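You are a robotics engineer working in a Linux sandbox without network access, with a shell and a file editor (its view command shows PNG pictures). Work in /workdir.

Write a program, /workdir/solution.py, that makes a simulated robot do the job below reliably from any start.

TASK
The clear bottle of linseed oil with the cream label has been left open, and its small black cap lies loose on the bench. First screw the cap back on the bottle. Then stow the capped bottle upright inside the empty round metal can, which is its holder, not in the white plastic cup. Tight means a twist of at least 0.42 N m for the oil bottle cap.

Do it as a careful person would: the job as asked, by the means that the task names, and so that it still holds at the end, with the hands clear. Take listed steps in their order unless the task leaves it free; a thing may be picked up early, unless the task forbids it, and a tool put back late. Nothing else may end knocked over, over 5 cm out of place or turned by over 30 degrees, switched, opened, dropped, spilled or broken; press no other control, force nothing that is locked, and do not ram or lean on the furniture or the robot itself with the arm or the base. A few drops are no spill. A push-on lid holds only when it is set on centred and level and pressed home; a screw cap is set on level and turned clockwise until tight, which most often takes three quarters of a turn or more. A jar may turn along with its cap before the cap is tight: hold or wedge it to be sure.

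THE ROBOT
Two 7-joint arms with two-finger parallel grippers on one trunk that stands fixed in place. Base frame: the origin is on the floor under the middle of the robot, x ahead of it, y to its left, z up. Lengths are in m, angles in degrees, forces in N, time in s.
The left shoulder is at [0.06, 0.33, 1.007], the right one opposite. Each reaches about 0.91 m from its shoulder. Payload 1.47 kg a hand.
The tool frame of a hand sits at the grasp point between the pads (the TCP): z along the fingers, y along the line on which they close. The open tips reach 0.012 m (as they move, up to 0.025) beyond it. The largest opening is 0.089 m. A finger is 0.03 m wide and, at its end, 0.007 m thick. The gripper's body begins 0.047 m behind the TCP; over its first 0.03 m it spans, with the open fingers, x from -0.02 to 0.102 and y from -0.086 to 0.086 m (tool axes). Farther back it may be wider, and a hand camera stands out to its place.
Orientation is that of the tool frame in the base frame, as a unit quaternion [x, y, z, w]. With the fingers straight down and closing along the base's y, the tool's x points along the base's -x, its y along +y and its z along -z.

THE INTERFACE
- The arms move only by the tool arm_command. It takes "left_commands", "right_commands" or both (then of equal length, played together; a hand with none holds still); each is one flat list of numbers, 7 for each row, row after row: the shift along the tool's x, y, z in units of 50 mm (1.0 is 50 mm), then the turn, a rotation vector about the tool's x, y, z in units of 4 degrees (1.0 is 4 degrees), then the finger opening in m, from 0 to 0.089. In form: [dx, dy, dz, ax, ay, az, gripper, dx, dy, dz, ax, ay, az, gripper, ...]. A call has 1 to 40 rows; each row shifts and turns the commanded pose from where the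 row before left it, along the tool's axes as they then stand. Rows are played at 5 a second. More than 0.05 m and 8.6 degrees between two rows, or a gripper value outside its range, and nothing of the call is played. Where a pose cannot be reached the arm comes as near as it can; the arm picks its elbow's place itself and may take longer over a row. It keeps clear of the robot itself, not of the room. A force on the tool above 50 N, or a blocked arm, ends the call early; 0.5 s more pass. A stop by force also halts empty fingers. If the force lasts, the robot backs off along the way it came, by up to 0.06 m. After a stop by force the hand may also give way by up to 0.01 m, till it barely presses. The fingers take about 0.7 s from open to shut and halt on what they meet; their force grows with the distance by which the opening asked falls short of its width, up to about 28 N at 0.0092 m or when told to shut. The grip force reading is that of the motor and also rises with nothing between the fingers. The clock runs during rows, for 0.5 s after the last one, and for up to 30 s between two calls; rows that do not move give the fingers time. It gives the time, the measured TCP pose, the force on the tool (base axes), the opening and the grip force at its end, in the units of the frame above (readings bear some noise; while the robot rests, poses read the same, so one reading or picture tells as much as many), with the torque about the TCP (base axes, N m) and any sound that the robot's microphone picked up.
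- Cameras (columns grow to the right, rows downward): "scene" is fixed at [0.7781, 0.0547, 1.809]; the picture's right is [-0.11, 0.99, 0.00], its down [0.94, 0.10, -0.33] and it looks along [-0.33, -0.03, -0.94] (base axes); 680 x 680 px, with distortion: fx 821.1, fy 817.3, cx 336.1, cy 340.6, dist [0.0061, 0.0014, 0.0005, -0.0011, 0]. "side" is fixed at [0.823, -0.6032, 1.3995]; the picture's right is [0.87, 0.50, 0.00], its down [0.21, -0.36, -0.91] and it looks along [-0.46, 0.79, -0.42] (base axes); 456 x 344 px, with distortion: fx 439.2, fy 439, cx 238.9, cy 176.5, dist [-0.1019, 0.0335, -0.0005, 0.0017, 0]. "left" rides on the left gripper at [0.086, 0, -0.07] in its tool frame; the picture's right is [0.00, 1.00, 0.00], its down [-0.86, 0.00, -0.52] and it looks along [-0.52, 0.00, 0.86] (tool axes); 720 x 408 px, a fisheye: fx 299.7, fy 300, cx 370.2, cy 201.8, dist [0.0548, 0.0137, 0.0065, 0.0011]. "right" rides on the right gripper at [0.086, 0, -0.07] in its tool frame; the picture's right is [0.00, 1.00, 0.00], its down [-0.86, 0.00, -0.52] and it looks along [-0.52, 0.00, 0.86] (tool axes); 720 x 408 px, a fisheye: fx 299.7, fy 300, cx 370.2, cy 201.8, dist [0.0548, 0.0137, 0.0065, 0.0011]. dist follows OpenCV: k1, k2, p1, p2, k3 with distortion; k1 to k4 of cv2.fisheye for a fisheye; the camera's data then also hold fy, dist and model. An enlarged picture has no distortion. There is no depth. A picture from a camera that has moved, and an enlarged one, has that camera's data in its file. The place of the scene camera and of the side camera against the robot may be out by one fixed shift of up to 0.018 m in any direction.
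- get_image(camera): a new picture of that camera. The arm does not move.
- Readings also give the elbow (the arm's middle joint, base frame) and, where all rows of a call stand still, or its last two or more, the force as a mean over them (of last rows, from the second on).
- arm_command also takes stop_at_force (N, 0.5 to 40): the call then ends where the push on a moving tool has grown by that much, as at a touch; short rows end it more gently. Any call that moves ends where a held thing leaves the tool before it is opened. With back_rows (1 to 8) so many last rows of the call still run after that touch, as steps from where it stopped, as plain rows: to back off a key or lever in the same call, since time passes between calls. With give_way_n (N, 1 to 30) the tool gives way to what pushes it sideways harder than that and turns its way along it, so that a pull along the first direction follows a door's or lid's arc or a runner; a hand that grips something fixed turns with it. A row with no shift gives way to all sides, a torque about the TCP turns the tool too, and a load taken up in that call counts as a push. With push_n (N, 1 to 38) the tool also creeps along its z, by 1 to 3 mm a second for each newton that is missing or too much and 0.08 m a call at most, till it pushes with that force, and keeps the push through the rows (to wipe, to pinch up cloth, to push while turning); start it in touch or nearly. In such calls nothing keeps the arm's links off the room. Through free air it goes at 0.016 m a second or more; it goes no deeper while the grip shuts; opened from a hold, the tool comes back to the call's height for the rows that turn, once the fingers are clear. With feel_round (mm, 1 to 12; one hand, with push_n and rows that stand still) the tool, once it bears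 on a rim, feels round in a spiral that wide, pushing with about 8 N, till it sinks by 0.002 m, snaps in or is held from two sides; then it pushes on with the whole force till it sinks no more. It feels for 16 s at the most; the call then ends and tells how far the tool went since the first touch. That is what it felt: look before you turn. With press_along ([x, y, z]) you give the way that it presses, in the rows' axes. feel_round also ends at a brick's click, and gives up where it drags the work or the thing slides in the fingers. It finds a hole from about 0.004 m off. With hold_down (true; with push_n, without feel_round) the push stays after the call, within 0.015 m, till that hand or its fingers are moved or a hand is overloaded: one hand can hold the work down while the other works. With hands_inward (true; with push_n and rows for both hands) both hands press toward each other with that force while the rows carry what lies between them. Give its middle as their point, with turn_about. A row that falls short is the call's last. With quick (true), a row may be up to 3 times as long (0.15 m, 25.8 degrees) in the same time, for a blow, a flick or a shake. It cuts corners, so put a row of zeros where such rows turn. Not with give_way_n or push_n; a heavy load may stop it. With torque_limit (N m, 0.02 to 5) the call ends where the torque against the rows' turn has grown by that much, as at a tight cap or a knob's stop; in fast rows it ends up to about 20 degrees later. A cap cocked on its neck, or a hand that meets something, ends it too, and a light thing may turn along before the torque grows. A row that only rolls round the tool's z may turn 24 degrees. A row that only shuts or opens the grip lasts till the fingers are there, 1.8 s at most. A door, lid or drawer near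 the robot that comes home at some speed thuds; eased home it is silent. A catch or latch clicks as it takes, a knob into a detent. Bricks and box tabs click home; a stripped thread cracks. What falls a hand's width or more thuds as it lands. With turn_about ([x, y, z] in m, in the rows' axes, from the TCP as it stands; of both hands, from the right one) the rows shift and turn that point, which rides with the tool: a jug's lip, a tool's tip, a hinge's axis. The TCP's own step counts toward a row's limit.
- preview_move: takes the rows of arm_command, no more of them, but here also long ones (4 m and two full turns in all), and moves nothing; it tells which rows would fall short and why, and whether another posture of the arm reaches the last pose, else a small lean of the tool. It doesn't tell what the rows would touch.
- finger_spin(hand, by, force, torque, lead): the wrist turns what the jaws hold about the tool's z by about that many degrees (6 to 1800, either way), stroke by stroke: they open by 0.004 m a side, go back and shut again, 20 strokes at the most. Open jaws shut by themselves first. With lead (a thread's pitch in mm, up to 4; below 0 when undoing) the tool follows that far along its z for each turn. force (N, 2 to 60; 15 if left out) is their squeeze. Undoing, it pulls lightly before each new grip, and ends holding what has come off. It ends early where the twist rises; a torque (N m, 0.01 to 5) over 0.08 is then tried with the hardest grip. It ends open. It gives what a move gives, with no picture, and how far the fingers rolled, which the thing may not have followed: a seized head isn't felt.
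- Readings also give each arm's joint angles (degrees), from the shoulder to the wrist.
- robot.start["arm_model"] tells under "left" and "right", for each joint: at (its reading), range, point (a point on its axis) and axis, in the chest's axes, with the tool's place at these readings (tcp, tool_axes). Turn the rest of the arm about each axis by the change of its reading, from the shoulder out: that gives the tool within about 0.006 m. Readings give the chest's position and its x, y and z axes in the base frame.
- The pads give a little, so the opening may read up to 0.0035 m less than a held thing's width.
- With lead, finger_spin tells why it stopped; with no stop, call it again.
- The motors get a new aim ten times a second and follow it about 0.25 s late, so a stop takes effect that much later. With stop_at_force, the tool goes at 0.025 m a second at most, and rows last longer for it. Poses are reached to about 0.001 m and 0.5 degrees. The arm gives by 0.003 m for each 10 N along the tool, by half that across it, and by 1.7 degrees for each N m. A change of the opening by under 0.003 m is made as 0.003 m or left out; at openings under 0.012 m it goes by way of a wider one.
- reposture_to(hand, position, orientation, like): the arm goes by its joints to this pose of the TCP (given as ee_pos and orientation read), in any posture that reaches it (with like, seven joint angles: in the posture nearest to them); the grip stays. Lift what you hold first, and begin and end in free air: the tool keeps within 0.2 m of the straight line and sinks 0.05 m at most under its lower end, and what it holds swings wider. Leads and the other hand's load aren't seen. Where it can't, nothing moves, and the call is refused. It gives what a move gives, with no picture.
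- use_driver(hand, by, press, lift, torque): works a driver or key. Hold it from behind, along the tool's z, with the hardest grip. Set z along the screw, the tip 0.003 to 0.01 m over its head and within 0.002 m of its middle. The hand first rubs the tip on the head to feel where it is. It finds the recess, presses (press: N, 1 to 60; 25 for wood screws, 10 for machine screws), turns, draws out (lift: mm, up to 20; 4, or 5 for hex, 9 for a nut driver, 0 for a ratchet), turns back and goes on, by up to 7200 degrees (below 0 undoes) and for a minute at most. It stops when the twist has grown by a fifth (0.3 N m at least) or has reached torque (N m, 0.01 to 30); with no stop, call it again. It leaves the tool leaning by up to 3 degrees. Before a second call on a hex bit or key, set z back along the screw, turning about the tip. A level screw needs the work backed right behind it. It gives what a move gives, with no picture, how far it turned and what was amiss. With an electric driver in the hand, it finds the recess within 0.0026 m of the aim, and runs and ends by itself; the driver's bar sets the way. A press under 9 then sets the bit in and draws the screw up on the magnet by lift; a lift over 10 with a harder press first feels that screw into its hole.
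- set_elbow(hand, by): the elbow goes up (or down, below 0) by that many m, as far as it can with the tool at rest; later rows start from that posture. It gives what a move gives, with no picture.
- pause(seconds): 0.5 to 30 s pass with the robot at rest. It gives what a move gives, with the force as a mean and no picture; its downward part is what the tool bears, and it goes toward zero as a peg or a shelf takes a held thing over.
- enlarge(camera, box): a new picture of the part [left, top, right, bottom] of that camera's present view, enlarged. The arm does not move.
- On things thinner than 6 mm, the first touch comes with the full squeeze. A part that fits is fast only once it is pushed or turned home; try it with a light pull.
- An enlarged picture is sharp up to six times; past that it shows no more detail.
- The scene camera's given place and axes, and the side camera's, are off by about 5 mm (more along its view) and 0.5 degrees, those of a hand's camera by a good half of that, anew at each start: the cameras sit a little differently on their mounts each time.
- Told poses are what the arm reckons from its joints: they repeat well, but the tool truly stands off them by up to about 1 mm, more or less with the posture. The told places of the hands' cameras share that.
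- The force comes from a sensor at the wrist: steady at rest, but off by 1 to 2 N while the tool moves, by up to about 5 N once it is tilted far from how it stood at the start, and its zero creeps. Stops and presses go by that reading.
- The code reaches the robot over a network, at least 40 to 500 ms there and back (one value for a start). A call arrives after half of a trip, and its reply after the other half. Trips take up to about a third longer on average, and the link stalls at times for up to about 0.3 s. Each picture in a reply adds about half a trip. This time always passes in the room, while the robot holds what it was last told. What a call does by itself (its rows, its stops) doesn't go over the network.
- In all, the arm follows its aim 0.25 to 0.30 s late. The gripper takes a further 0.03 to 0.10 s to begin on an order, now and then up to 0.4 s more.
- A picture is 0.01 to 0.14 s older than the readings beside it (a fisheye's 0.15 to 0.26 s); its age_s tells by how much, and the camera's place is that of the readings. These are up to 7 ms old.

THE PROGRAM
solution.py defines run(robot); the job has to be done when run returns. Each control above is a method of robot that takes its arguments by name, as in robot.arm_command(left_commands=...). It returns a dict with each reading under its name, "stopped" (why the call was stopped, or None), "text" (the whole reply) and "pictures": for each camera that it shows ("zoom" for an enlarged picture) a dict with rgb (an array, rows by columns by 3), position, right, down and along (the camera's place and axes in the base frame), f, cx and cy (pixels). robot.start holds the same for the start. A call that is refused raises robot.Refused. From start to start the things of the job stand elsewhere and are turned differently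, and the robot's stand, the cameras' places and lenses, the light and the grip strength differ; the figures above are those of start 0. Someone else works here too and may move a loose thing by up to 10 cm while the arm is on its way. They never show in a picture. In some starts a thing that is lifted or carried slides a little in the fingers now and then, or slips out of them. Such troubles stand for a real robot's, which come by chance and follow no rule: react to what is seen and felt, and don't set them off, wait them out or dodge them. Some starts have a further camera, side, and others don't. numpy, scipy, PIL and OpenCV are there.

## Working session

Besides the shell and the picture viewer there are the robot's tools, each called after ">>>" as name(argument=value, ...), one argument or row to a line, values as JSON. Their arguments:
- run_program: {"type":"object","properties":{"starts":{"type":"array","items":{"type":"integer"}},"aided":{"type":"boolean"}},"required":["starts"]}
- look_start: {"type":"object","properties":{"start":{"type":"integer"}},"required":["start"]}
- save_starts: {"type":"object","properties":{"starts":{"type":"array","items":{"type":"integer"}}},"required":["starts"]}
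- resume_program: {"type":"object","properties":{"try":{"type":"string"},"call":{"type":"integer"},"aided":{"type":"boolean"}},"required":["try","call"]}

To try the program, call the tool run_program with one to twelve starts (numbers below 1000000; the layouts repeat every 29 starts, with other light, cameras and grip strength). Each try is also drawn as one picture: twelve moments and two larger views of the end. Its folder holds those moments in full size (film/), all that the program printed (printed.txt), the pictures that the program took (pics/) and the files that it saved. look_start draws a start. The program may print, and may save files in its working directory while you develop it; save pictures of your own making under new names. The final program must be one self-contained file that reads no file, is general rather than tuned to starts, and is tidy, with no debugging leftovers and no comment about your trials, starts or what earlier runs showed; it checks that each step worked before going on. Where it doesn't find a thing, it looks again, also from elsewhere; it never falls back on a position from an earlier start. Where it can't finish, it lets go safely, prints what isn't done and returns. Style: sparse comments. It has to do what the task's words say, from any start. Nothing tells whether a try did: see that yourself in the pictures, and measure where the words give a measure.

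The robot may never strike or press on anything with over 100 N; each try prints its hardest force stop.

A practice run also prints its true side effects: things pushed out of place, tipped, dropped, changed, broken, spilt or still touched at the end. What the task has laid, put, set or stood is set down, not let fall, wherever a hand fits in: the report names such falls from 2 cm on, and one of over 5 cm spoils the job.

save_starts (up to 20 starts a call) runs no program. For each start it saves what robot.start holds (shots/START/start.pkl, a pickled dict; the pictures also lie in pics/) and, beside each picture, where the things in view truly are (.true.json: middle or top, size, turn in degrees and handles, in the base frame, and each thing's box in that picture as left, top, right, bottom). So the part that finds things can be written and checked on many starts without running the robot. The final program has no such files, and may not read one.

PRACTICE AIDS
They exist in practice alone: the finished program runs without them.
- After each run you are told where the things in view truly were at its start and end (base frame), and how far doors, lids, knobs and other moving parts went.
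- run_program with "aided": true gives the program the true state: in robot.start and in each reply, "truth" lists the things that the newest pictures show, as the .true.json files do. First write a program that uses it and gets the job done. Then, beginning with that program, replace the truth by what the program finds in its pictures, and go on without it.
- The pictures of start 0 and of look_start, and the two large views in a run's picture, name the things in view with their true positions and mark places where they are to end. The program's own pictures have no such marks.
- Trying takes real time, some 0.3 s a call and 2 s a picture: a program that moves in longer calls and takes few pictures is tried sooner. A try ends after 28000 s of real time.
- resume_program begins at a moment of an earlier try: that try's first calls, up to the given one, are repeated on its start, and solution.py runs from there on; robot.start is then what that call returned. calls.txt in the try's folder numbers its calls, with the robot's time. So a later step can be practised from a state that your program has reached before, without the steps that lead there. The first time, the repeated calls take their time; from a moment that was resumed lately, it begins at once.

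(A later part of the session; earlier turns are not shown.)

```bash
cd /workdir; cat dev/p3_job.py
```

```text
BOTTLE_WIDTH, CAP_WIDTH = 0.0588, 0.0332
FETCH_HEIGHT, HOLD_HEIGHT, STOW_HEIGHT = 0.098, 0.078, 0.108
HOLD_PITCH = 9.0
CAP_GRIP = 0.027            # TCP over the cap's lower edge; the fingertips end 3 mm above it
NECK_TOP, THREAD_TOP = 0.168, 0.159
WOUND_UP = 150.0            # turn of the left wrist that leaves it room for a long clockwise stroke
TIGHT, TWIST_AIM = 0.42, 0.6
ATTEMPTS = 12


def side_grip(xy, height, yaw, pitch=SLANT):
    """Where the TCP is when the fingers hold the standing bottle at that height."""
    return at(xy, height) - 0.005 * pointing(yaw, pitch)


class Job:
    def __init__(self, robot):
        self.robot = robot
        self.left, self.right = Arm(robot, "left"), Arm(robot, "right")
        self.bench = Bench(robot)
        self.place = self.bench.place
        self.cap_on = self.tight = self.set_down = False

    def run(self):
        self.bench.align_scene_camera(self.robot.start["pictures"])
        done = any(self.attempt(self.work) for _ in range(ATTEMPTS))
        if not self.attempt(self.clear_hands):
            print("Not done: the hands are not clear.")
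        if done:
            print("Done: the cap is tight and the bottle stands in the can.")
        else:
            print("Not done:", "" if self.tight else "the cap is not tight, and", "the bottle is not in the can.")

    def attempt(self, action):
        try:
            action()
        except (Setback, self.robot.Refused) as why:
            print(f"Setback: {why}")
            return False
        return True

    def work(self):
        self.clear_hands()
        self.survey()
        if not self.tight:
            self.hold_bottle(self.bring_bottle())
            if not self.cap_on:
                self.pick_cap()
                self.seat_cap()
            self.tighten()
        self.stow()

    def clear_hands(self):
        """Put down whatever is held. The left hand goes first, since it works above the right one."""
        for arm in (self.left, self.right):
            arm.rest()
            arm.aim_as_measured()
            if arm.grip == 0 and arm.width > 0.01:
                if arm.pitch > 70 and arm.width < 0.045 and not self.cap_on:
                    self.take_back(arm, "cap")
                arm.lower(0.02, 0.003, 3)
                if arm.pitch < 70 and arm.height > (0.16 if arm.width > 0.05 else 0.21):
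                    self.take_back(arm, "bottle")
                    arm.lower(0.08, 0.003, 3)
            arm.park()

    def take_back(self, arm, name):
        if arm.height > 0.1:
            arm.move(at(arm.aim, max(arm.height + 0.02, HIGH)), step=0.01)
            arm.move(at(self.place[name], arm.height), step=0.02)

    def survey(self):
        bench = self.bench
        scene = bench.look("scene")
        if "bottle" in self.place and not self.cap_on:
            self.cap_on = bool(bench.find(scene, CAPPED, self.place["bottle"], 0.03))
        bench.shape["bottle"] = CAPPED if self.cap_on else COLLAR
        self.place.clear()
        for name in ["can", "cup", "bottle"] + ["cap"] * (not self.cap_on):
            if bench.update(name, scene) is None and not self.search(name) and name != "cup":
                raise Setback(f"the {name} is not to be seen")
        bench.map_surface(scene)
        print("found", {name: xy.round(3).tolist() for name, xy in self.place.items()}, bench.edge)

    def search(self, name):
        """Look for a thing with the hands' cameras, from one place after another."""
        views = [(arm, (x, arm.side * y)) for arm in (self.right, self.left) for x in (0.48, 0.68) for y in (0.35, 0.08)]
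        if name == "bottle" and self.tight:
            views.insert(0, (self.right, self.place["can"]))
        for arm, xy in views:
            yaw = arm.bearing(xy)
            arm.travel(at(xy, 0.27) - 0.05 * pointing(yaw, 0), yaw, SLANT + 8)
            seen = self.bench.update(name, self.bench.look(arm.name)) is not None
            arm.park()
            if seen:
                return True
        return False

    def check(self, name, pic, limit):
        moved = self.bench.update(name, pic, limit + 0.01)
        if moved is None or moved > limit:
            raise Setback(f"the {name} is not where it was")

    def side_yaw(self, arm, places, height, things):
        """The best direction for a slanted grip round the bottle at some places, and its cost."""
        offsets = np.arange(-50, 51, 5.0)
        yaws = arm.bearing(places[-1]) + offsets
        grips = np.array([side_grip(xy, height, yaws) - back * pointing(yaws, SLANT) for xy in places for back in (0, 0.05)])
        cost = self.bench.pose_cost(arm, grips, yaws, SLANT, things) + 100 * arm.stretch(grips + 0.125 * UP, yaws, SLANT)[0]
        best = np.argmin(cost.max(0) + 0.002 * np.abs(offsets))
        return yaws[best], cost[:, best].max()

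    def top_yaw(self, xy, things):
        """The best turn of the left hand for a grip on the cap at a place, and its cost."""
        yaws = self.left.bearing(xy) + np.arange(-140, 141, 10.0)
        cost = self.bench.pose_cost(self.left, at(xy, CAP_GRIP), yaws, DOWN, things)
        best = np.argmin(cost + 0.0005 * np.abs(yaws - 90))
        return yaws[best], cost[best]

    def work_place(self, things):
        """Where the right wrist hangs off the bench and the left hand can come from above: cost, place, yaw."""
        spots = [np.array([self.bench.edge + x, y]) for x in (0.075, 0.1) for y in np.arange(-0.15, 0.3, 0.015)]
        yaws = np.arange(-10, 31, 5.0)
        options = []
        for xy in [self.place["bottle"]] + spots:
            cost = self.bench.pose_cost(self.right, side_grip(xy, HOLD_HEIGHT, yaws, HOLD_PITCH), yaws, HOLD_PITCH, things)
            cost += 0.003 * np.abs(yaws - 15) + 100 * self.left.stretch(at(xy, HIGH + 0.015), 0, DOWN)[0]
            cost += max(0, xy[1] - 0.1) * 6 + max(0, self.bench.edge + 0.1 - xy[0])
            cost += 100 * max(0, self.bench.edge + 0.05 - xy[0])
            if xy is not self.place["bottle"]:
                cost += 0.2 + 0.5 * abs(xy[1] - 0.07) + self.bench.footing_cost(at(xy, 0), 0.03, things)
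            if "cap" in things:
                cost += (max(0, 0.16 - apart(xy, self.place["cap"])) / 0.05) ** 2
            options.append((cost.min(), xy, yaws[cost.argmin()]))
        return min(options, key=lambda option: option[0])

    def carry_low(self, arm, name, goal, yaw):
        """Take a held thing to a goal just over the bench, round whatever is in the way."""
        start, things = arm.aim, self.bench.others(name)
        middle = (start + goal) / 2
        vias = grid(middle - 0.2, middle + 0.201, 0.025, middle[2] - BENCH).reshape(-1, 3)
        ways = np.concatenate([np.linspace(start, vias, 12, axis=1), np.linspace(vias, goal, 12, axis=1)], 1)
        cost = np.maximum(self.bench.footing_cost(ways, BULK[name][0] + 0.005, things),
                          self.bench.pose_cost(arm, ways, np.linspace(arm.yaw, yaw, 24), arm.pitch, things))
        length = np.linalg.norm(vias - start, axis=1) + np.linalg.norm(vias - goal, axis=1)
        best = np.argmin(cost.max(1) + 2 * cost.mean(1) + 2 * length + 0.1 * np.linalg.norm(vias - middle, axis=1))
        blocked = cost[best].max() > max(1, cost[best, 0], cost[best, -1])
        print("carry", cost[best].max(), blocked, vias[best], goal, yaw)
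        via, lift = (middle, 0.11 * UP) if blocked else (vias[best], 0.008 * UP)
        arm.move(start + lift, step=0.01)
        arm.move(via + lift, (arm.yaw + yaw) / 2, step=0.015)
        arm.move(goal + lift, yaw, step=0.015)
        touched = arm.lower(goal[2] - BENCH - 0.008, 0.004 if blocked else 0.001, 3)
        if not touched or arm.position[2] > goal[2] + 0.012:
            raise Setback(f"the {name} did not come to rest on the bench")

    def sight_bottle(self, arm, limit):
        """Look at the bottle; the size of its top also tells how far out the camera sits along its view."""
        shape, pic = self.bench.shape["bottle"], self.bench.look(arm.name)
        fit = self.bench.find(pic, shape, self.place["bottle"], limit + 0.01)
        if fit is None or apart(fit.xy, self.place["bottle"]) > limit:
            raise Setback("the bottle is not where it was")
        top = place_by_size(pic, shape, fit)
        shift = (BENCH + shape.top - top[2]) / pic["along"][2]
        self.bench.mount[arm.name][2] += shift
        self.place["bottle"] = (top + shift * np.asarray(pic["along"]))[:2]

    def reach_bottle(self, arm, yaw, height):
        """Bring the open fingers round the standing bottle, with a look at every stage."""
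        arm.grip = OPEN
        arm.travel(at(self.place["bottle"], HIGH + 0.015) - 0.055 * pointing(yaw, 0), yaw, SLANT + 8)
        self.sight_bottle(arm, 0.03)
        arm.move(side_grip(self.place["bottle"], height, yaw) - 0.05 * pointing(yaw, SLANT), pitch=SLANT, step=0.025)
        self.sight_bottle(arm, 0.012)
        arm.move(side_grip(self.place["bottle"], height, yaw), step=0.012)
        self.sight_bottle(arm, 0.007)

    def move_bottle(self, arm, spot):
        things = self.bench.others("bottle")
        self.reach_bottle(arm, self.side_yaw(arm, [self.place["bottle"]], FETCH_HEIGHT, things)[0], FETCH_HEIGHT)
        scene = self.bench.look("scene")
        for name, xy in things.items():
            fit = self.bench.find(scene, self.bench.shape[name], xy)
            if fit and apart(fit.xy, xy) > 0.025:
                raise Setback(f"the {name} has been moved")
        if not arm.clasp(BOTTLE_WIDTH):
            raise Setback("the bottle is not between the fingers")
        yaw = self.side_yaw(arm, [spot], FETCH_HEIGHT, things)[0]
        self.carry_low(arm, "bottle", side_grip(spot, FETCH_HEIGHT, yaw), yaw)
        self.place["bottle"] = spot[:2]
        arm.withdraw()

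    def bring_bottle(self):
        """Stand the open bottle where both hands can work on it; tells the direction to hold it from."""
        cost, spot, hold_yaw = self.work_place(self.bench.others("bottle"))
        if cost > 0.9 and not self.cap_on:
            cost, spot, hold_yaw = self.work_place(self.bench.others("bottle", "cap"))
            if apart(spot, self.place["cap"]) < 0.14:
                self.move_cap_away(spot)
        print("work", round(cost, 2), spot, hold_yaw)
        if cost > 1.4:
            raise Setback("there is no room to work on the bottle")
        if spot is not self.place["bottle"]:
            things = self.bench.others("bottle")
            self.move_bottle(min((self.left, self.right), key=lambda arm: (
                self.side_yaw(arm, [self.place["bottle"]], FETCH_HEIGHT, things)[1] - 0.2 * arm.side)), spot)
            self.right.park()
        return hold_yaw

    def move_cap_away(self, spot):
        things = self.bench.others("cap")
        options = [xy for xy in grid((self.bench.edge + 0.1, 0.0), (self.bench.edge + 0.25, 0.5), 0.025, 0).reshape(-1, 3)
                   if apart(xy, spot) > 0.17 and xy[1] > spot[1]]
        goal = min(options, key=lambda xy: apart(xy, self.place["cap"]) + self.top_yaw(xy, things)[1]
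                   + self.bench.footing_cost(xy, 0.05, things) + 100 * self.left.stretch(at(xy, HIGH + 0.015), 0, DOWN)[0])
        self.pick_cap()
        self.carry_low(self.left, "cap", at(goal, CAP_GRIP), self.top_yaw(goal, things)[0])
        self.place["cap"] = goal[:2]
        self.left.park()

    def calibrate_left_camera(self):
        """Two looks at the neck from opposite sides tell how the camera sits on its mount."""
        shape, rows, sights = self.bench.shape["bottle"], [], []
        for turn in (0, WOUND_UP):
            xy = self.place["bottle"]
            self.left.travel(at(xy, HIGH), self.left.bearing(xy) + turn, DOWN)
            self.left.rest()
            pic = self.bench.look("left")
            fit = self.bench.find(pic, shape, xy, 0.03)
            if fit is None:
                raise Setback("the bottle is not where it was")
            sights.append(place_by_size(pic, shape, fit) - (BENCH + shape.top) * UP)
            rows.append(np.c_[np.eye(3)[:, :2], -self.bench.camera_axes(pic)])
        answer = np.linalg.lstsq(np.vstack(rows), np.concatenate(sights), rcond=None)[0]
        mount = self.bench.mount["left"] + answer[2:]
        print("mount", (mount * 1000).round(1), answer[:2])
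        if np.linalg.norm(mount[:2]) > 0.012:
            raise Setback("the bottle has been moved")
        self.bench.mount["left"], self.place["bottle"] = mount, answer[:2]

    def hold_bottle(self, yaw):
        self.calibrate_left_camera()
        xy = self.place["bottle"]
        self.left.travel(at((xy[0] - 0.05, xy[1] + 0.25), HIGH + 0.015), 100, DOWN)
        self.reach_bottle(self.right, yaw, STOW_HEIGHT)
        if apart(xy, self.place["bottle"]) > 0.012:
            raise Setback("the bottle has been moved")
        self.bench.mount["right"] += HAND_CAMERA.T @ self.right.axes.T @ [*(xy - self.place["bottle"]), 0]
        print("right mount", (self.bench.mount["right"] * 1000).round(1))
        self.place["bottle"] = xy
        self.right.move(side_grip(xy, HOLD_HEIGHT, yaw, HOLD_PITCH), pitch=HOLD_PITCH, step=0.004, stop_at_force=8)
        if not self.right.clasp(BOTTLE_WIDTH):
            raise Setback("the bottle is not between the fingers")

    def pick_cap(self):
        arm = self.left
        yaw = self.top_yaw(self.place["cap"], self.bench.others("cap"))[0]
        arm.grip = 0.056
        arm.travel(at(self.place["cap"], HIGH), yaw, DOWN)
        self.check("cap", self.bench.look("left"), 0.025)
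        arm.move(at(self.place["cap"], 0.07), step=0.025)
        arm.rest()
        self.check("cap", self.bench.look("left"), 0.012)
        arm.move(at(self.place["cap"], CAP_GRIP), step=0.005, stop_at_force=5)
        if not arm.clasp(CAP_WIDTH):
            raise Setback("the cap is not between the fingers")

    def seat_cap(self):
        arm = self.left
        arm.move(at(arm.aim, HIGH), step=0.03)
        arm.move(at(self.place["bottle"], HIGH), arm.bearing(self.place["bottle"]) + WOUND_UP, step=0.03)
        arm.rest()
        pic = self.bench.look("left")
        print("cap depth", held_cap_depth(pic, arm.position))
        if not arm.holds(CAP_WIDTH) or abs(held_cap_depth(pic, arm.position) - CAP_GRIP) > 0.0045:
            raise Setback("the cap has slid in the fingers")
        self.check("bottle", pic, 0.01)
        arm.move(at(self.place["bottle"], NECK_TOP + CAP_GRIP + 0.013), step=0.01)
        if not arm.lower(THREAD_TOP + CAP_GRIP - 0.012, 0.0012, 4):
            raise Setback("the cap did not meet the neck")
        for _ in range(3):
            lower_edge = arm.height - held_cap_depth(self.bench.look("left"), arm.position)
            print("edge", lower_edge, arm.height - CAP_GRIP)
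            if arm.holds(CAP_WIDTH) and lower_edge < (THREAD_TOP + NECK_TOP) / 2:
                break
            arm.play([[0] * 6] * 10, push_n=8, feel_round=5)
        else:
            raise Setback("the cap does not go over the neck")
        self.cap_on = True
        self.bench.shape["bottle"] = CAPPED
        del self.place["cap"]

    def grip_cap_on_neck(self):
        arm, xy = self.left, self.place["bottle"]
        arm.set_grip(CAP_WIDTH + 0.018)
        arm.travel(at(xy, NECK_TOP + CAP_GRIP + 0.015), arm.bearing(xy) + WOUND_UP, DOWN)
        arm.move(at(xy, THREAD_TOP + CAP_GRIP - 0.002), step=0.004, stop_at_force=5)
        if not arm.clasp(CAP_WIDTH):
            raise Setback("the cap is not between the fingers")

    def twist(self):
        """Both wrists feel the twist between the cap and the bottle."""
        return (self.left.reply["left_moment"][2] - self.left.reply["right_moment"][2]) / 2

    def screw_stroke(self):
        """Run the cap down as far as the wrist goes, then draw it up in small steps; tells the twist that it bears."""
        arm = self.left
        arm.rest()
        zero = self.twist()
        arm.play([[0, 0, 0, 0, 0, 1.5]] * int((arm.joints[6] + 135) / 6), push_n=5, torque_limit=0.25)
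        for _ in range(10):
            arm.play([[0, 0, 0, 0, 0, 0.75], [0] * 6])
            print("twist", round(self.twist() - zero, 2))
            if self.twist() - zero > TWIST_AIM:
                break
        return self.twist() - zero

    def tighten(self):
        arm = self.left
        for stroke in range(5):
            if stroke or not arm.holds(CAP_WIDTH) or abs(arm.height - THREAD_TOP - CAP_GRIP) > 0.0035:
                self.grip_cap_on_neck()
            if self.screw_stroke() > TIGHT + 0.06:
                break
        else:
            raise Setback("the cap did not come tight")
        print("edge", arm.height - held_cap_depth(self.bench.look("left"), arm.position), arm.height - CAP_GRIP)
        self.tight = True
        arm.park()
        self.right.withdraw()

    def spot_beside_can(self):
        things = self.bench.others("bottle")
        spots = [at(self.place["can"], 0) + distance * way for distance in (0.11, 0.135) for way in circle(18)]
        return min(spots, key=lambda spot: (
            self.bench.footing_cost(spot, 0.035, things) + self.side_yaw(self.right, [spot], FETCH_HEIGHT, things)[1]
            + apart(spot, self.place["bottle"]) + 2 * max(0, self.bench.edge + 0.14 - spot[0])))

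    def stow(self):
        arm, bench = self.right, self.bench
        if apart(self.place["bottle"], self.place["can"]) > 0.18:
            self.move_bottle(arm, self.spot_beside_can())
        inside = apart(self.place["bottle"], self.place["can"]) < 0.035
        if inside and self.set_down:
            return
        things = bench.others("bottle")
        yaw, cost = self.side_yaw(arm, [self.place["can"]], STOW_HEIGHT, bench.others("bottle", "can"))
        print("can yaw", yaw, cost)
        arm.grip = OPEN
        arm.travel(at(self.place["can"], HIGH + 0.015) - 0.055 * pointing(yaw, 0), yaw, SLANT + 8)
        self.check("can", bench.look("right"), 0.03)
        self.reach_bottle(arm, yaw if inside else self.side_yaw(arm, [self.place["bottle"]], STOW_HEIGHT, things)[0], STOW_HEIGHT)
        if not arm.clasp(BOTTLE_WIDTH):
            raise Setback("the bottle is not between the fingers")
        goal, lift = side_grip(self.place["can"], STOW_HEIGHT, yaw), (0.015 if inside else 0.12) * UP
        arm.move(arm.aim + lift, step=0.02)
        if not arm.holds(BOTTLE_WIDTH):
            raise Setback("the bottle has slid in the fingers")
        arm.move(goal + lift, yaw, step=0.02)
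        if not arm.lower(STOW_HEIGHT - 0.006, 0.004, 3) or arm.height > STOW_HEIGHT + 0.04:
            raise Setback("the bottle did not reach the can's floor")
        print("lowered", arm.position[2] - goal[2])
        self.set_down, self.place["bottle"] = True, self.place["can"]
        arm.withdraw()
        pic = bench.look("right")
        self.check("bottle", pic, 0.02)
        self.check("can", pic, 0.02)


def run(robot):
    Job(robot).run()
```

```bash
cd /workdir; cat dev/debug.py; ls runs/021_start13; cat runs/021_start13/printed.txt; grep -v '^ *$' runs/021_start13/log.txt | cut -c1-220 | head -200
```

```text
class _Spy:
    def __init__(s, robot):
        s._r = robot; s.start = robot.start; s.Refused = robot.Refused; s.n = 0; s.log = open('log.txt', 'w'); s.seen = {}
    def __getattr__(s, name):
        f = getattr(s._r, name)
        def g(**kw):
            import sys
            fr = sys._getframe(1); who = []
            while fr and fr.f_code.co_name not in ('run', 'work', 'attempt'): who.append(fr.f_code.co_name); fr = fr.f_back
            s.n += 1
            o = f(**kw)
            h = kw.get('hand') or ('left' if 'left_commands' in kw else 'right' if 'right_commands' in kw else None)
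            line = f"{s.n} {'<'.join(w for w in who if w not in ('play', 'head_for'))} {kw.get('camera', '')}"
            if h and 't' in o:
                line += f" t{o['t']} {h[0]} {o[h + '_ee_pos']} F{o[h + '_ft_force']} w{o[h + '_gripper_width']} g{o[h + '_grasp_force']} q{[round(a) for a in o[h + '_joint angles']]}"
            if 't' in o:
                line += ' ' + ' | '.join(l for l in o['text'].split('\n') if not l.startswith(('left_', 'right_', 'chest', 't:', 'left joints', 'right joints')))
            for t in o.get('truth', []):
                k = t['name'].split()[-1]
                v = (t['centre'], t.get('tilt'))
                if k in ('bottle', 'cap', 'can', 'cup') and s.seen.get(k) != v:
                    s.seen[k] = v; line += f' #{k}{v[0]}^{v[1]}'
            s.log.write(line.replace(', ', ',') + '\n'); s.log.flush()
            return o
        return g


_run = run
def run(robot):
    global print
    import builtins
    spy = _Spy(robot)
    def print(*a, **k):
        builtins.print('>>', *a, file=spy.log)
        if str(a[0])[:1].isupper() and a[0] != 'Found': builtins.print(*a, **k)
    find = Bench.find
    def logged(self, pic, shape, near=None, radius=0.13):
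        r = find(self, pic, shape, near, radius)
        spy.log.write(f"   find {pic['camera']} r{shape.radius} h{shape.top:.3f} -> {r and (r.xy.round(4).tolist(), np.round(r[1:], 3).tolist())}\n")
        return r
    Bench.find = logged
    _run(spy)
calls.txt
film
film.png
log.txt
pics
printed.txt
solution.py
Setback: stopped in row 7 (left hand): the held thing left the tool; the commanded pose is now the measured one
Setback: stopped in row 5 (right hand): the held thing left the tool; the commanded pose is now the measured one
Done: the cap is tight and the bottle stands in the can.
1 rest<clear_hands   #bottle[0.743,0.102,0.964]^0 #can[0.599,-0.411,0.925]^0 #cap[0.6,0.2,0.888]^0
2 park<clear_hands  t3.9 l [0.4198,0.3299,1.2098] F[-0.1,0.1,0.2] w0.0887 g0.1 q[51,-22,-36,92,-13,105,-167] 
3 park<clear_hands  t10.2 l [0.4204,0.3297,1.2094] F[0.3,0.4,0.4] w0.0887 g0.1 q[-6,-53,4,138,7,50,-5] 
4 rest<clear_hands  
5 park<clear_hands  t13.2 r [0.4204,-0.3295,1.2098] F[-0.2,0.4,0.2] w0.0887 g0.1 q[74,-30,-46,92,-23,109,-156] 
6 park<clear_hands  t19.5 r [0.4204,-0.33,1.2095] F[0.5,0.7,-0.2] w0.0887 g0.0 q[2,-53,-2,138,-2,50,2] 
7 look<survey scene
   find scene r0.045 h0.090 -> ([0.5948, -0.4168], [1.002, 1.0, 0.0])
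8 enlarge<find<logged<update<survey scene
   find scene r0.037 h0.075 -> ([0.6779, -0.0502], [1.038, 1.0, 0.0])
9 enlarge<find<logged<update<survey scene
   find scene r0.0168 h0.151 -> ([0.7418, 0.1041], [1.019, 0.951, 0.049])
10 enlarge<find<logged<update<survey scene
   find scene r0.017 h0.016 -> ([0.5974, 0.2019], [0.996, 0.792, 0.083])
>> found {'can': [0.595, -0.417], 'cup': [0.678, -0.05], 'bottle': [0.742, 0.104], 'cap': [0.597, 0.202]} 0.472
>> work 0.21 [0.572 0.045] 15.0
11 travel<reach_bottle<move_bottle<bring_bottle  t24.8 l [0.6906,0.1216,1.1296] F[0.5,0.7,0.1] w0.0887 g0.1 q[-3,5,21,112,-7,8,6]  #cup[0.68,-0.05,0.918]^0
12 look<sight_bottle<reach_bottle<move_bottle<bring_bottle left
13 enlarge<find<logged<sight_bottle<reach_bottle<move_bottle<bring_bottle left
   find left r0.0168 h0.151 -> ([0.7397, 0.1039], [0.99, 0.938, 0.028])
14 move<reach_bottle<move_bottle<bring_bottle  t27.8 l [0.6924,0.1179,1.0034] F[0.4,0.1,0.0] w0.0887 g0.0 q[36,19,-23,123,-18,-26,20] 
15 look<sight_bottle<reach_bottle<move_bottle<bring_bottle left
16 enlarge<find<logged<sight_bottle<reach_bottle<move_bottle<bring_bottle left
   find left r0.0168 h0.151 -> ([0.7392, 0.1042], [0.985, 0.986, 0.014])
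17 move<reach_bottle<move_bottle<bring_bottle  t30.7 l [0.7351,0.1052,0.9797] F[0.1,0.2,0.1] w0.0887 g0.0 q[31,29,-19,113,-19,-25,23] 
18 look<sight_bottle<reach_bottle<move_bottle<bring_bottle left
   find left r0.0168 h0.151 -> ([0.7392, 0.1044], [1.005, 0.924, 0.021])
19 look<move_bottle<bring_bottle scene
   find scene r0.045 h0.090 -> ([0.5947, -0.4167], [1.003, 1.0, 0.0])
20 enlarge<find<logged<move_bottle<bring_bottle scene
   find scene r0.037 h0.075 -> ([0.6779, -0.0503], [1.039, 1.0, 0.0])
21 enlarge<find<logged<move_bottle<bring_bottle scene
22 enlarge<find<logged<move_bottle<bring_bottle scene
23 enlarge<find<logged<move_bottle<bring_bottle scene
   find scene r0.017 h0.016 -> None
24 set_grip<clasp<move_bottle<bring_bottle  t35.1 l [0.7349,0.1052,0.9798] F[0.1,0.0,0.2] w0.0647 g0.0 q[31,29,-19,113,-19,-25,23] 
25 set_grip<clasp<move_bottle<bring_bottle  t37.1 l [0.7352,0.1053,0.9798] F[-0.6,0.4,0.2] w0.0597 g27.9 q[31,29,-19,112,-19,-25,23] 
>> carry 0.0 False [0.65167486 0.07635359 0.98026995] [0.5681074  0.04716678 0.98026995] -29.102089401907325
26 move<carry_low<move_bottle<bring_bottle  t38.2 l [0.7352,0.1051,0.9876] F[0.1,0.1,-2.2] w0.0597 g27.9 q[30,28,-18,112,-20,-24,24]  #bottle[0.743,0.102,0.972]^0
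27 move<carry_low<move_bottle<bring_bottle  t40.3 l [0.6526,0.0767,0.991] F[1.6,0.2,3.0] w0.0603 g27.9 q[44,18,-27,129,-16,-30,19]  #bottle[0.667,0.071,0.966]^5
28 move<carry_low<move_bottle<bring_bottle  t42.4 l [0.5692,0.0474,0.9908] F[1.7,0.7,3.3] w0.0603 g27.7 q[55,8,-28,143,-6,-33,7]  #bottle[0.583,0.04,0.966]^5
29 lower<carry_low<move_bottle<bring_bottle  t44.1 l [0.5689,0.0474,0.9908] F[0.7,0.3,0.0] w0.0603 g28.1 q[54,8,-28,143,-6,-33,7] stopped in row 4 (left hand): the force on the tool changed by as much as was asked; the c
30 set_grip<withdraw<move_bottle<bring_bottle  t45.8 l [0.5677,0.0471,0.991] F[0.2,0.2,-0.1] w0.0887 g0.1 q[55,8,-28,143,-5,-33,7]  #bottle[0.589,0.042,0.964]^0
31 move<withdraw<move_bottle<bring_bottle  t47.4 l [0.5287,0.0684,1.0132] F[0.2,0.2,-0.1] w0.0887 g0.2 q[57,-5,-26,151,6,-30,-6] 
32 move<withdraw<move_bottle<bring_bottle  t49.3 l [0.5291,0.0684,1.1153] F[0.0,0.1,0.0] w0.0887 g0.1 q[30,-17,5,142,32,-9,-27] 
33 travel<calibrate_left_camera<hold_bottle  t52.3 l [0.572,0.0447,1.1151] F[0.1,0.3,-0.3] w0.0887 g0.0 q[12,30,30,56,-14,98,7] 
34 rest<calibrate_left_camera<hold_bottle  
35 look<calibrate_left_camera<hold_bottle left
36 enlarge<find<logged<calibrate_left_camera<hold_bottle left
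   find left r0.0168 h0.151 -> ([0.5867, 0.045], [1.024, 0.993, 0.007])
37 travel<calibrate_left_camera<hold_bottle  t59.9 l [0.5724,0.0443,1.1151] F[0.1,0.0,-0.2] w0.0887 g0.1 q[23,28,10,56,-4,97,152] 
38 rest<calibrate_left_camera<hold_bottle  
39 look<calibrate_left_camera<hold_bottle left
40 enlarge<find<logged<calibrate_left_camera<hold_bottle left
   find left r0.0168 h0.151 -> ([0.5898, 0.0388], [1.011, 0.979, 0.021])
>> mount [ 1.2 -3.  -2.2] [0.58923274 0.04190205]
41 travel<hold_bottle  t64.4 l [0.5397,0.2917,1.1293] F[0.0,0.1,-0.3] w0.0887 g0.0 q[3,2,1,88,0,90,104] 
42 travel<reach_bottle<hold_bottle  t67.3 r [0.5355,0.0281,1.1306] F[0.5,0.3,-0.3] w0.0887 g0.0 q[-27,-16,62,122,-24,16,46] 
43 look<sight_bottle<reach_bottle<hold_bottle right
44 enlarge<find<logged<sight_bottle<reach_bottle<hold_bottle right
   find right r0.0168 h0.151 -> ([0.5897, 0.0404], [1.022, 0.979, 0.014])
45 move<reach_bottle<hold_bottle  t70.2 r [0.5429,0.0275,1.012] F[0.4,0.2,-0.5] w0.0887 g0.1 q[-60,-39,89,134,-27,-16,66] 
46 look<sight_bottle<reach_bottle<hold_bottle right
47 enlarge<find<logged<sight_bottle<reach_bottle<hold_bottle right
   find right r0.0168 h0.151 -> ([0.5898, 0.0408], [0.984, 0.993, 0.007])
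48 move<reach_bottle<hold_bottle  t73.0 r [0.5859,0.0399,0.9892] F[0.9,0.2,-0.6] w0.0887 g0.0 q[-76,-42,101,126,-26,-18,67] 
49 look<sight_bottle<reach_bottle<hold_bottle right
   find right r0.0168 h0.151 -> ([0.5895, 0.0408], [1.009, 0.979, 0.0])
>> right mount [-1.1  0.1  3.9]
50 move<hold_bottle  t76.0 r [0.584,0.0403,0.9589] F[1.3,0.6,-1.2] w0.0887 g0.0 q[-74,-76,100,130,2,-37,75] 
51 set_grip<clasp<hold_bottle  t77.5 r [0.584,0.0405,0.9589] F[1.3,0.6,-1.3] w0.0647 g0.1 q[-74,-76,100,130,2,-37,75] 
52 set_grip<clasp<hold_bottle  t78.9 r [0.584,0.0407,0.9591] F[1.3,0.6,-1.2] w0.0577 g28.1 q[-74,-76,100,130,2,-37,75]  #bottle[0.59,0.042,0.964]^0
53 travel<pick_cap  t80.4 l [0.5981,0.2007,1.1144] F[-0.2,0.1,0.0] w0.056 g0.0 q[9,18,6,69,-2,93,101]  #bottle[0.589,0.042,0.964]^0
54 look<pick_cap left #bottle[0.59,0.042,0.964]^0
55 enlarge<find<logged<update<check<pick_cap left
   find left r0.017 h0.016 -> ([0.5988, 0.2011], [0.973, 0.917, 0.028])
56 move<pick_cap  t83.6 l [0.598,0.2006,0.9496] F[0.3,0.2,0.2] w0.056 g0.1 q[9,17,5,98,-2,66,101] 
57 rest<pick_cap  
58 look<pick_cap left
   find left r0.017 h0.016 -> ([0.599, 0.2014], [0.944, 1.0, 0.0])
59 move<pick_cap  t88.3 l [0.598,0.2004,0.9062] F[-0.3,0.1,0.0] w0.056 g0.0 q[9,19,5,102,-2,59,101] 
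60 set_grip<clasp<pick_cap  t89.7 l [0.5979,0.2004,0.9065] F[0.1,0.1,0.0] w0.0389 g0.0 q[9,19,5,102,-2,59,101] 
61 set_grip<clasp<pick_cap  t91.2 l [0.5979,0.2004,0.9065] F[0.0,0.0,0.0] w0.0336 g27.8 q[9,19,5,102,-2,59,101]  #cap[0.598,0.2,0.888]^0
62 move<seat_cap  t93.7 l [0.5994,0.2005,1.1128] F[0.1,0.0,0.0] w0.0 g22.9 q[10,18,5,70,-1,93,101] heard: thud | stopped in row 7 (left hand): the held thing left the tool; the commanded pose is now the measured one #cap
>> Setback: stopped in row 7 (left hand): the held thing left the tool; the commanded pose is now the measured one
63 rest<clear_hands  
64 set_grip<withdraw<park<clear_hands  t96.4 l [0.5994,0.2005,1.1127] F[0.1,0.1,-0.1] w0.018 g0.1 q[10,18,5,69,-1,93,101] 
65 park<clear_hands  t98.9 l [0.4192,0.3293,1.2099] F[0.1,-0.1,-0.1] w0.018 g0.1 q[3,-16,-2,93,-1,103,87] 
66 park<clear_hands  t102.5 l [0.4199,0.3297,1.2097] F[0.2,0.4,0.1] w0.018 g0.1 q[25,-56,-14,138,-25,54,19] 
67 rest<clear_hands  
68 lower<clear_hands  t105.2 r [0.584,0.0406,0.9591] F[1.5,0.6,-0.8] w0.0577 g27.9 q[-74,-76,100,130,2,-37,75] stopped in row 3 (right hand): the force on the tool changed by as much as was asked; the commanded pose now 
69 set_grip<withdraw<park<clear_hands  t106.9 r [0.584,0.0407,0.9591] F[1.4,0.4,-1.1] w0.0887 g0.1 q[-74,-76,100,130,2,-37,75] 
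70 move<withdraw<park<clear_hands  t108.5 r [0.536,0.0274,0.9673] F[1.5,0.5,-1.0] w0.0887 g0.2 q[-64,-74,98,140,3,-38,74] 
71 move<withdraw<park<clear_hands  t110.6 r [0.5361,0.0281,1.1137] F[1.0,0.4,-0.6] w0.0887 g0.1 q[-40,-26,71,129,-24,0,52] 
72 park<clear_hands  t113.5 r [0.4194,-0.329,1.2099] F[0.5,0.2,-0.5] w0.0887 g0.1 q[20,-55,-16,137,-8,52,-7] 
73 park<clear_hands  t115.0 r [0.4195,-0.3295,1.2095] F[0.4,0.2,-0.2] w0.0887 g0.0 q[10,-54,-6,138,-10,51,8] 
74 look<survey scene
   find scene r0.017 h0.172 -> None
   find scene r0.045 h0.090 -> ([0.5948, -0.4167], [1.002, 1.0, 0.0])
75 enlarge<find<logged<update<survey scene
   find scene r0.037 h0.075 -> ([0.6779, -0.0502], [1.039, 1.0, 0.0])
76 enlarge<find<logged<update<survey scene
   find scene r0.0168 h0.151 -> ([0.5863, 0.044], [1.019, 0.986, 0.014])
77 enlarge<find<logged<update<survey scene
   find scene r0.017 h0.016 -> ([0.6073, 0.1891], [0.996, 0.847, 0.0])
>> found {'can': [0.595, -0.417], 'cup': [0.678, -0.05], 'bottle': [0.586, 0.044], 'cap': [0.607, 0.189]} 0.472
>> work 0.24 [0.547 0.045] 15.0
78 travel<reach_bottle<move_bottle<bring_bottle  t120.1 l [0.5383,0.069,1.1298] F[0.0,0.3,0.0] w0.0887 g0.2 q[42,-18,-15,135,-20,8,16] 
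79 look<sight_bottle<reach_bottle<move_bottle<bring_bottle left
80 enlarge<find<logged<sight_bottle<reach_bottle<move_bottle<bring_bottle left
   find left r0.0168 h0.151 -> ([0.5886, 0.0423], [1.004, 0.986, 0.0])
81 move<reach_bottle<move_bottle<bring_bottle  t123.1 l [0.5462,0.0648,1.0033] F[0.3,-0.1,0.2] w0.0887 g0.1 q[-3,1,32,148,2,-32,-2] 
82 look<sight_bottle<reach_bottle<move_bottle<bring_bottle left
83 enlarge<find<logged<sight_bottle<reach_bottle<move_bottle<bring_bottle left
   find left r0.0168 h0.151 -> ([0.5888, 0.0424], [0.992, 0.986, 0.014])
84 move<reach_bottle<move_bottle<bring_bottle  t126.0 l [0.5854,0.044,0.9802] F[0.2,0.0,0.2] w0.0887 g0.0 q[-3,14,37,139,14,-35,-17] 
85 look<sight_bottle<reach_bottle<move_bottle<bring_bottle left
   find left r0.0168 h0.151 -> ([0.5884, 0.0425], [1.005, 0.938, 0.007])
86 look<move_bottle<bring_bottle scene
   find scene r0.045 h0.090 -> ([0.5946, -0.4167], [1.003, 0.986, 0.014])
87 enlarge<find<logged<move_bottle<bring_bottle scene
   find scene r0.037 h0.075 -> ([0.6779, -0.0503], [1.039, 1.0, 0.0])
88 enlarge<find<logged<move_bottle<bring_bottle scene
   find scene r0.017 h0.016 -> ([0.6074, 0.1892], [0.995, 0.819, 0.028])
89 set_grip<clasp<move_bottle<bring_bottle  t129.4 l [0.5852,0.0442,0.9801] F[0.0,0.0,0.2] w0.0647 g0.0 q[-3,14,37,139,14,-35,-17] 
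90 set_grip<clasp<move_bottle<bring_bottle  t131.5 l [0.5854,0.0443,0.9803] F[0.0,0.3,0.2] w0.0597 g27.7 q[-3,14,37,139,13,-35,-17] 
>> carry 0.0 False [0.56411312 0.04588112 0.98026995] [0.54315499 0.04725016 0.98026995] -30.3368368523889
91 move<carry_low<move_bottle<bring_bottle  t132.6 l [0.5853,0.0444,0.988] F[0.0,0.2,-0.1] w0.06 g0.2 q[-4,12,37,139,13,-33,-16]  #bottle[0.589,0.042,0.964]^0
92 move<carry_low<move_bottle<bring_bottle  t133.8 l [0.5645,0.0458,0.9882] F[1.1,0.3,2.4] w0.0597 g28.1 q[-6,9,39,143,9,-34,-12]  #bottle[0.568,0.043,0.964]^0
93 move<carry_low<move_bottle<bring_bottle  t135.1 l [0.5432,0.0466,0.9883] F[1.8,-0.5,3.0] w0.0597 g27.3 q[-7,6,40,147,6,-35,-8]  #bottle[0.547,0.044,0.964]^0
94 lower<carry_low<move_bottle<bring_bottle  t136.6 l [0.5432,0.0465,0.9883] F[1.1,0.1,1.4] w0.0597 g27.7 q[-7,6,40,147,6,-35,-8] stopped in row 4 (left hand): the force on the tool changed by as much as was asked; the c
95 set_grip<withdraw<move_bottle<bring_bottle  t138.3 l [0.5437,0.0469,0.9883] F[0.3,0.2,0.1] w0.0887 g0.1 q[-7,6,40,147,6,-35,-8] 
96 move<withdraw<move_bottle<bring_bottle  t140.0 l [0.5044,0.0703,1.0107] F[0.1,0.3,-0.2] w0.0887 g0.1 q[-9,-9,35,155,-13,-32,14] 
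97 move<withdraw<move_bottle<bring_bottle  t141.8 l [0.5055,0.0695,1.1142] F[0.0,0.4,-0.1] w0.0887 g0.0 q[30,-21,-8,144,-47,-9,40] 
98 travel<calibrate_left_camera<hold_bottle  t144.9 l [0.5478,0.0455,1.1147] F[-0.2,-0.1,0.1] w0.0887 g0.1 q[61,26,-46,66,18,95,-11] 
99 rest<calibrate_left_camera<hold_bottle  
100 look<calibrate_left_camera<hold_bottle left
101 enlarge<find<logged<calibrate_left_camera<hold_bottle left
   find left r0.0168 h0.151 -> ([0.5463, 0.0444], [0.999, 0.625, 0.028])
102 travel<calibrate_left_camera<hold_bottle  t152.5 l [0.5479,0.0455,1.1143] F[-0.3,-0.4,0.0] w0.0887 g0.0 q[72,36,-72,64,35,101,131] 
103 rest<calibrate_left_camera<hold_bottle  
104 look<calibrate_left_camera<hold_bottle left
105 enlarge<find<logged<calibrate_left_camera<hold_bottle left
   find left r0.0168 h0.151 -> ([0.5469, 0.0443], [0.998, 0.986, 0.014])
>> mount [ 1.1 -3.2 -2.1] [0.54663161 0.04433007]
106 travel<hold_bottle  t157.1 l [0.498,0.2947,1.13] F[0.1,-0.3,0.3] w0.0887 g0.0 q[107,18,-116,96,16,92,91] 
107 travel<reach_bottle<hold_bottle  t160.0 r [0.4903,0.0315,1.1307] F[0.3,0.5,-0.4] w0.0887 g0.1 q[-10,-21,49,127,-26,18,50] 
108 look<sight_bottle<reach_bottle<hold_bottle right
109 enlarge<find<logged<sight_bottle<reach_bottle<hold_bottle right
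   find right r0.0168 h0.151 -> ([0.5473, 0.0431], [1.007, 0.986, 0.007])
110 move<reach_bottle<hold_bottle  t162.8 r [0.4981,0.0311,1.0134] F[0.9,0.4,-0.7] w0.0887 g0.1 q[-48,-41,80,139,-34,-13,75] 
111 look<sight_bottle<reach_bottle<hold_bottle right
112 enlarge<find<logged<sight_bottle<reach_bottle<hold_bottle right
   find right r0.0168 h0.151 -> ([0.5469, 0.0435], [0.981, 0.986, 0.014])
113 move<reach_bottle<hold_bottle  t165.7 r [0.5411,0.0442,0.9912] F[0.6,0.1,-0.7] w0.0887 g0.0 q[-63,-43,92,132,-32,-17,75] 
114 look<sight_bottle<reach_bottle<hold_bottle right
   find right r0.0168 h0.151 -> ([0.5468, 0.0434], [1.006, 0.993, 0.0])
>> right mount [-2.1  0.1  4. ]
115 move<hold_bottle  t168.7 r [0.5398,0.0443,0.9593] F[1.4,0.4,-1.0] w0.0887 g0.0 q[-64,-82,94,137,-6,-35,89] 
116 set_grip<clasp<hold_bottle  t170.1 r [0.5397,0.0445,0.9592] F[1.3,0.4,-1.1] w0.0647 g0.0 q[-64,-83,94,137,-6,-35,89] 
117 set_grip<clasp<hold_bottle  t172.2 r [0.5398,0.0444,0.9594] F[1.4,0.5,-1.1] w0.0577 g28.1 q[-64,-83,94,137,-6,-35,89]  #bottle[0.547,0.046,0.964]^0
118 travel<pick_cap  t174.7 l [0.6081,0.1912,1.1153] F[-0.1,0.0,0.1] w0.056 g0.0 q[154,-34,-114,64,-31,100,117]  #bottle[0.546,0.046,0.964]^0
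119 look<pick_cap left
120 enlarge<find<logged<update<check<pick_cap left
   find left r0.017 h0.016 -> ([0.6087, 0.1884], [0.98, 0.861, 0.028])
121 move<pick_cap  t178.8 l [0.6093,0.1894,0.9502] F[-0.2,0.2,0.1] w0.056 g0.0 q[144,-37,-113,93,-35,74,122] 
122 rest<pick_cap  
123 look<pick_cap left
   find left r0.017 h0.016 -> ([0.6086, 0.1882], [0.952, 1.0, 0.0])
124 move<pick_cap  t183.3 l [0.6085,0.1892,0.9056] F[-0.1,0.2,0.1] w0.056 g0.1 q[144,-40,-115,97,-38,69,124] 
125 set_grip<clasp<pick_cap  t184.7 l [0.6094,0.1894,0.9069] F[0.0,0.0,0.0] w0.0389 g0.1 q[144,-40,-115,96,-38,69,124] 
126 set_grip<clasp<pick_cap  t186.2 l [0.6094,0.1894,0.9069] F[0.0,0.0,0.1] w0.0331 g28.4 q[144,-40,-115,96,-38,69,124] 
127 move<seat_cap  t188.5 l [0.6103,0.1894,1.1134] F[-0.1,0.2,-0.3] w0.0331 g28.3 q[155,-35,-112,63,-33,101,118]  #cap[0.61,0.187,1.095]^0
128 move<seat_cap  t190.6 l [0.5485,0.0454,1.1145] F[0.1,0.4,0.2] w0.0331 g28.1 q[172,-33,-116,64,-29,99,166]  #cap[0.55,0.044,1.096]^0
129 rest<seat_cap   #cap[0.549,0.043,1.096]^0
130 look<seat_cap left
>> cap depth 0.02700000000000009
131 enlarge<find<logged<update<check<seat_cap left
   find left r0.0168 h0.151 -> ([0.5452, 0.0458], [1.0, 0.868, 0.007])
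132 move<seat_cap  t194.3 l [0.5463,0.0466,1.0874] F[-0.2,0.0,0.2] w0.0331 g28.0 q[168,-30,-117,72,-27,93,165]  #cap[0.548,0.045,1.069]^0
133 lower<seat_cap  t198.1 l [0.5464,0.0471,1.0745] F[0.0,0.1,0.8] w0.0331 g28.7 q[166,-30,-116,75,-26,91,166] stopped in row 15 (left hand): the force on the tool changed by as much as was asked; the commanded pose now 
134 look<seat_cap left
>> edge 0.1678999999999999 0.1675
135 seat_cap  t205.3 l [0.5455,0.0484,1.0652] F[0.6,-0.8,0.8] w0.0331 g28.1 q[164,-30,-115,77,-26,89,166] the left tool went since the first touch: [-0.0007,0.0019,-0.0094] | stopped in row 10 (left hand): it sank and be
136 look<seat_cap left
>> edge 0.15819999999999984 0.15819999999999992
137 rest<screw_stroke<tighten   #cap[0.547,0.046,1.047]^0
138 screw_stroke<tighten  t216.1 l [0.5448,0.0469,1.0631] F[0.7,-3.2,4.2] w0.0331 g28.4 q[159,-56,-81,75,-57,105,-59]  #bottle[0.546,0.048,0.964]^1 #cap[0.546,0.049,1.044]^1
139 screw_stroke<tighten  t217.6 l [0.5443,0.0469,1.0629] F[0.8,-0.1,0.5] w0.0331 g27.2 q[159,-56,-80,75,-58,106,-71] stopped in row 4 (left hand): the torque grew by the amount asked; the commanded pose is now the measu
140 screw_stroke<tighten  t219.0 l [0.5446,0.0471,1.0629] F[-0.2,-0.9,0.2] w0.0331 g26.9 q[159,-56,-80,75,-58,106,-73]  #bottle[0.546,0.048,0.964]^1 #cap[0.547,0.049,1.044]^1
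>> twist 0.4
141 screw_stroke<tighten  t220.2 l [0.5447,0.0471,1.0629] F[-0.5,-0.7,-0.1] w0.0331 g27.7 q[160,-57,-80,75,-59,106,-76]  #cap[0.547,0.048,1.044]^1
>> twist 0.5
142 screw_stroke<tighten  t221.5 l [0.5447,0.047,1.0629] F[-0.6,-0.7,0.0] w0.0331 g27.2 q[160,-57,-80,75,-59,106,-79] 
>> twist 0.6
143 screw_stroke<tighten  t222.8 l [0.5448,0.0471,1.0629] F[-0.2,-0.4,-0.4] w0.0331 g27.9 q[160,-57,-80,75,-59,106,-82] 
>> twist 0.65
144 look<tighten left
>> edge 0.15509999999999988 0.15589999999999996
145 set_grip<withdraw<park<tighten  t224.7 l [0.5448,0.0471,1.0629] F[0.0,-0.2,0.1] w0.0513 g0.0 q[160,-57,-80,75,-59,106,-82]  #bottle[0.546,0.048,0.964]^0 #cap[0.546,0.049,1.044]^0
```

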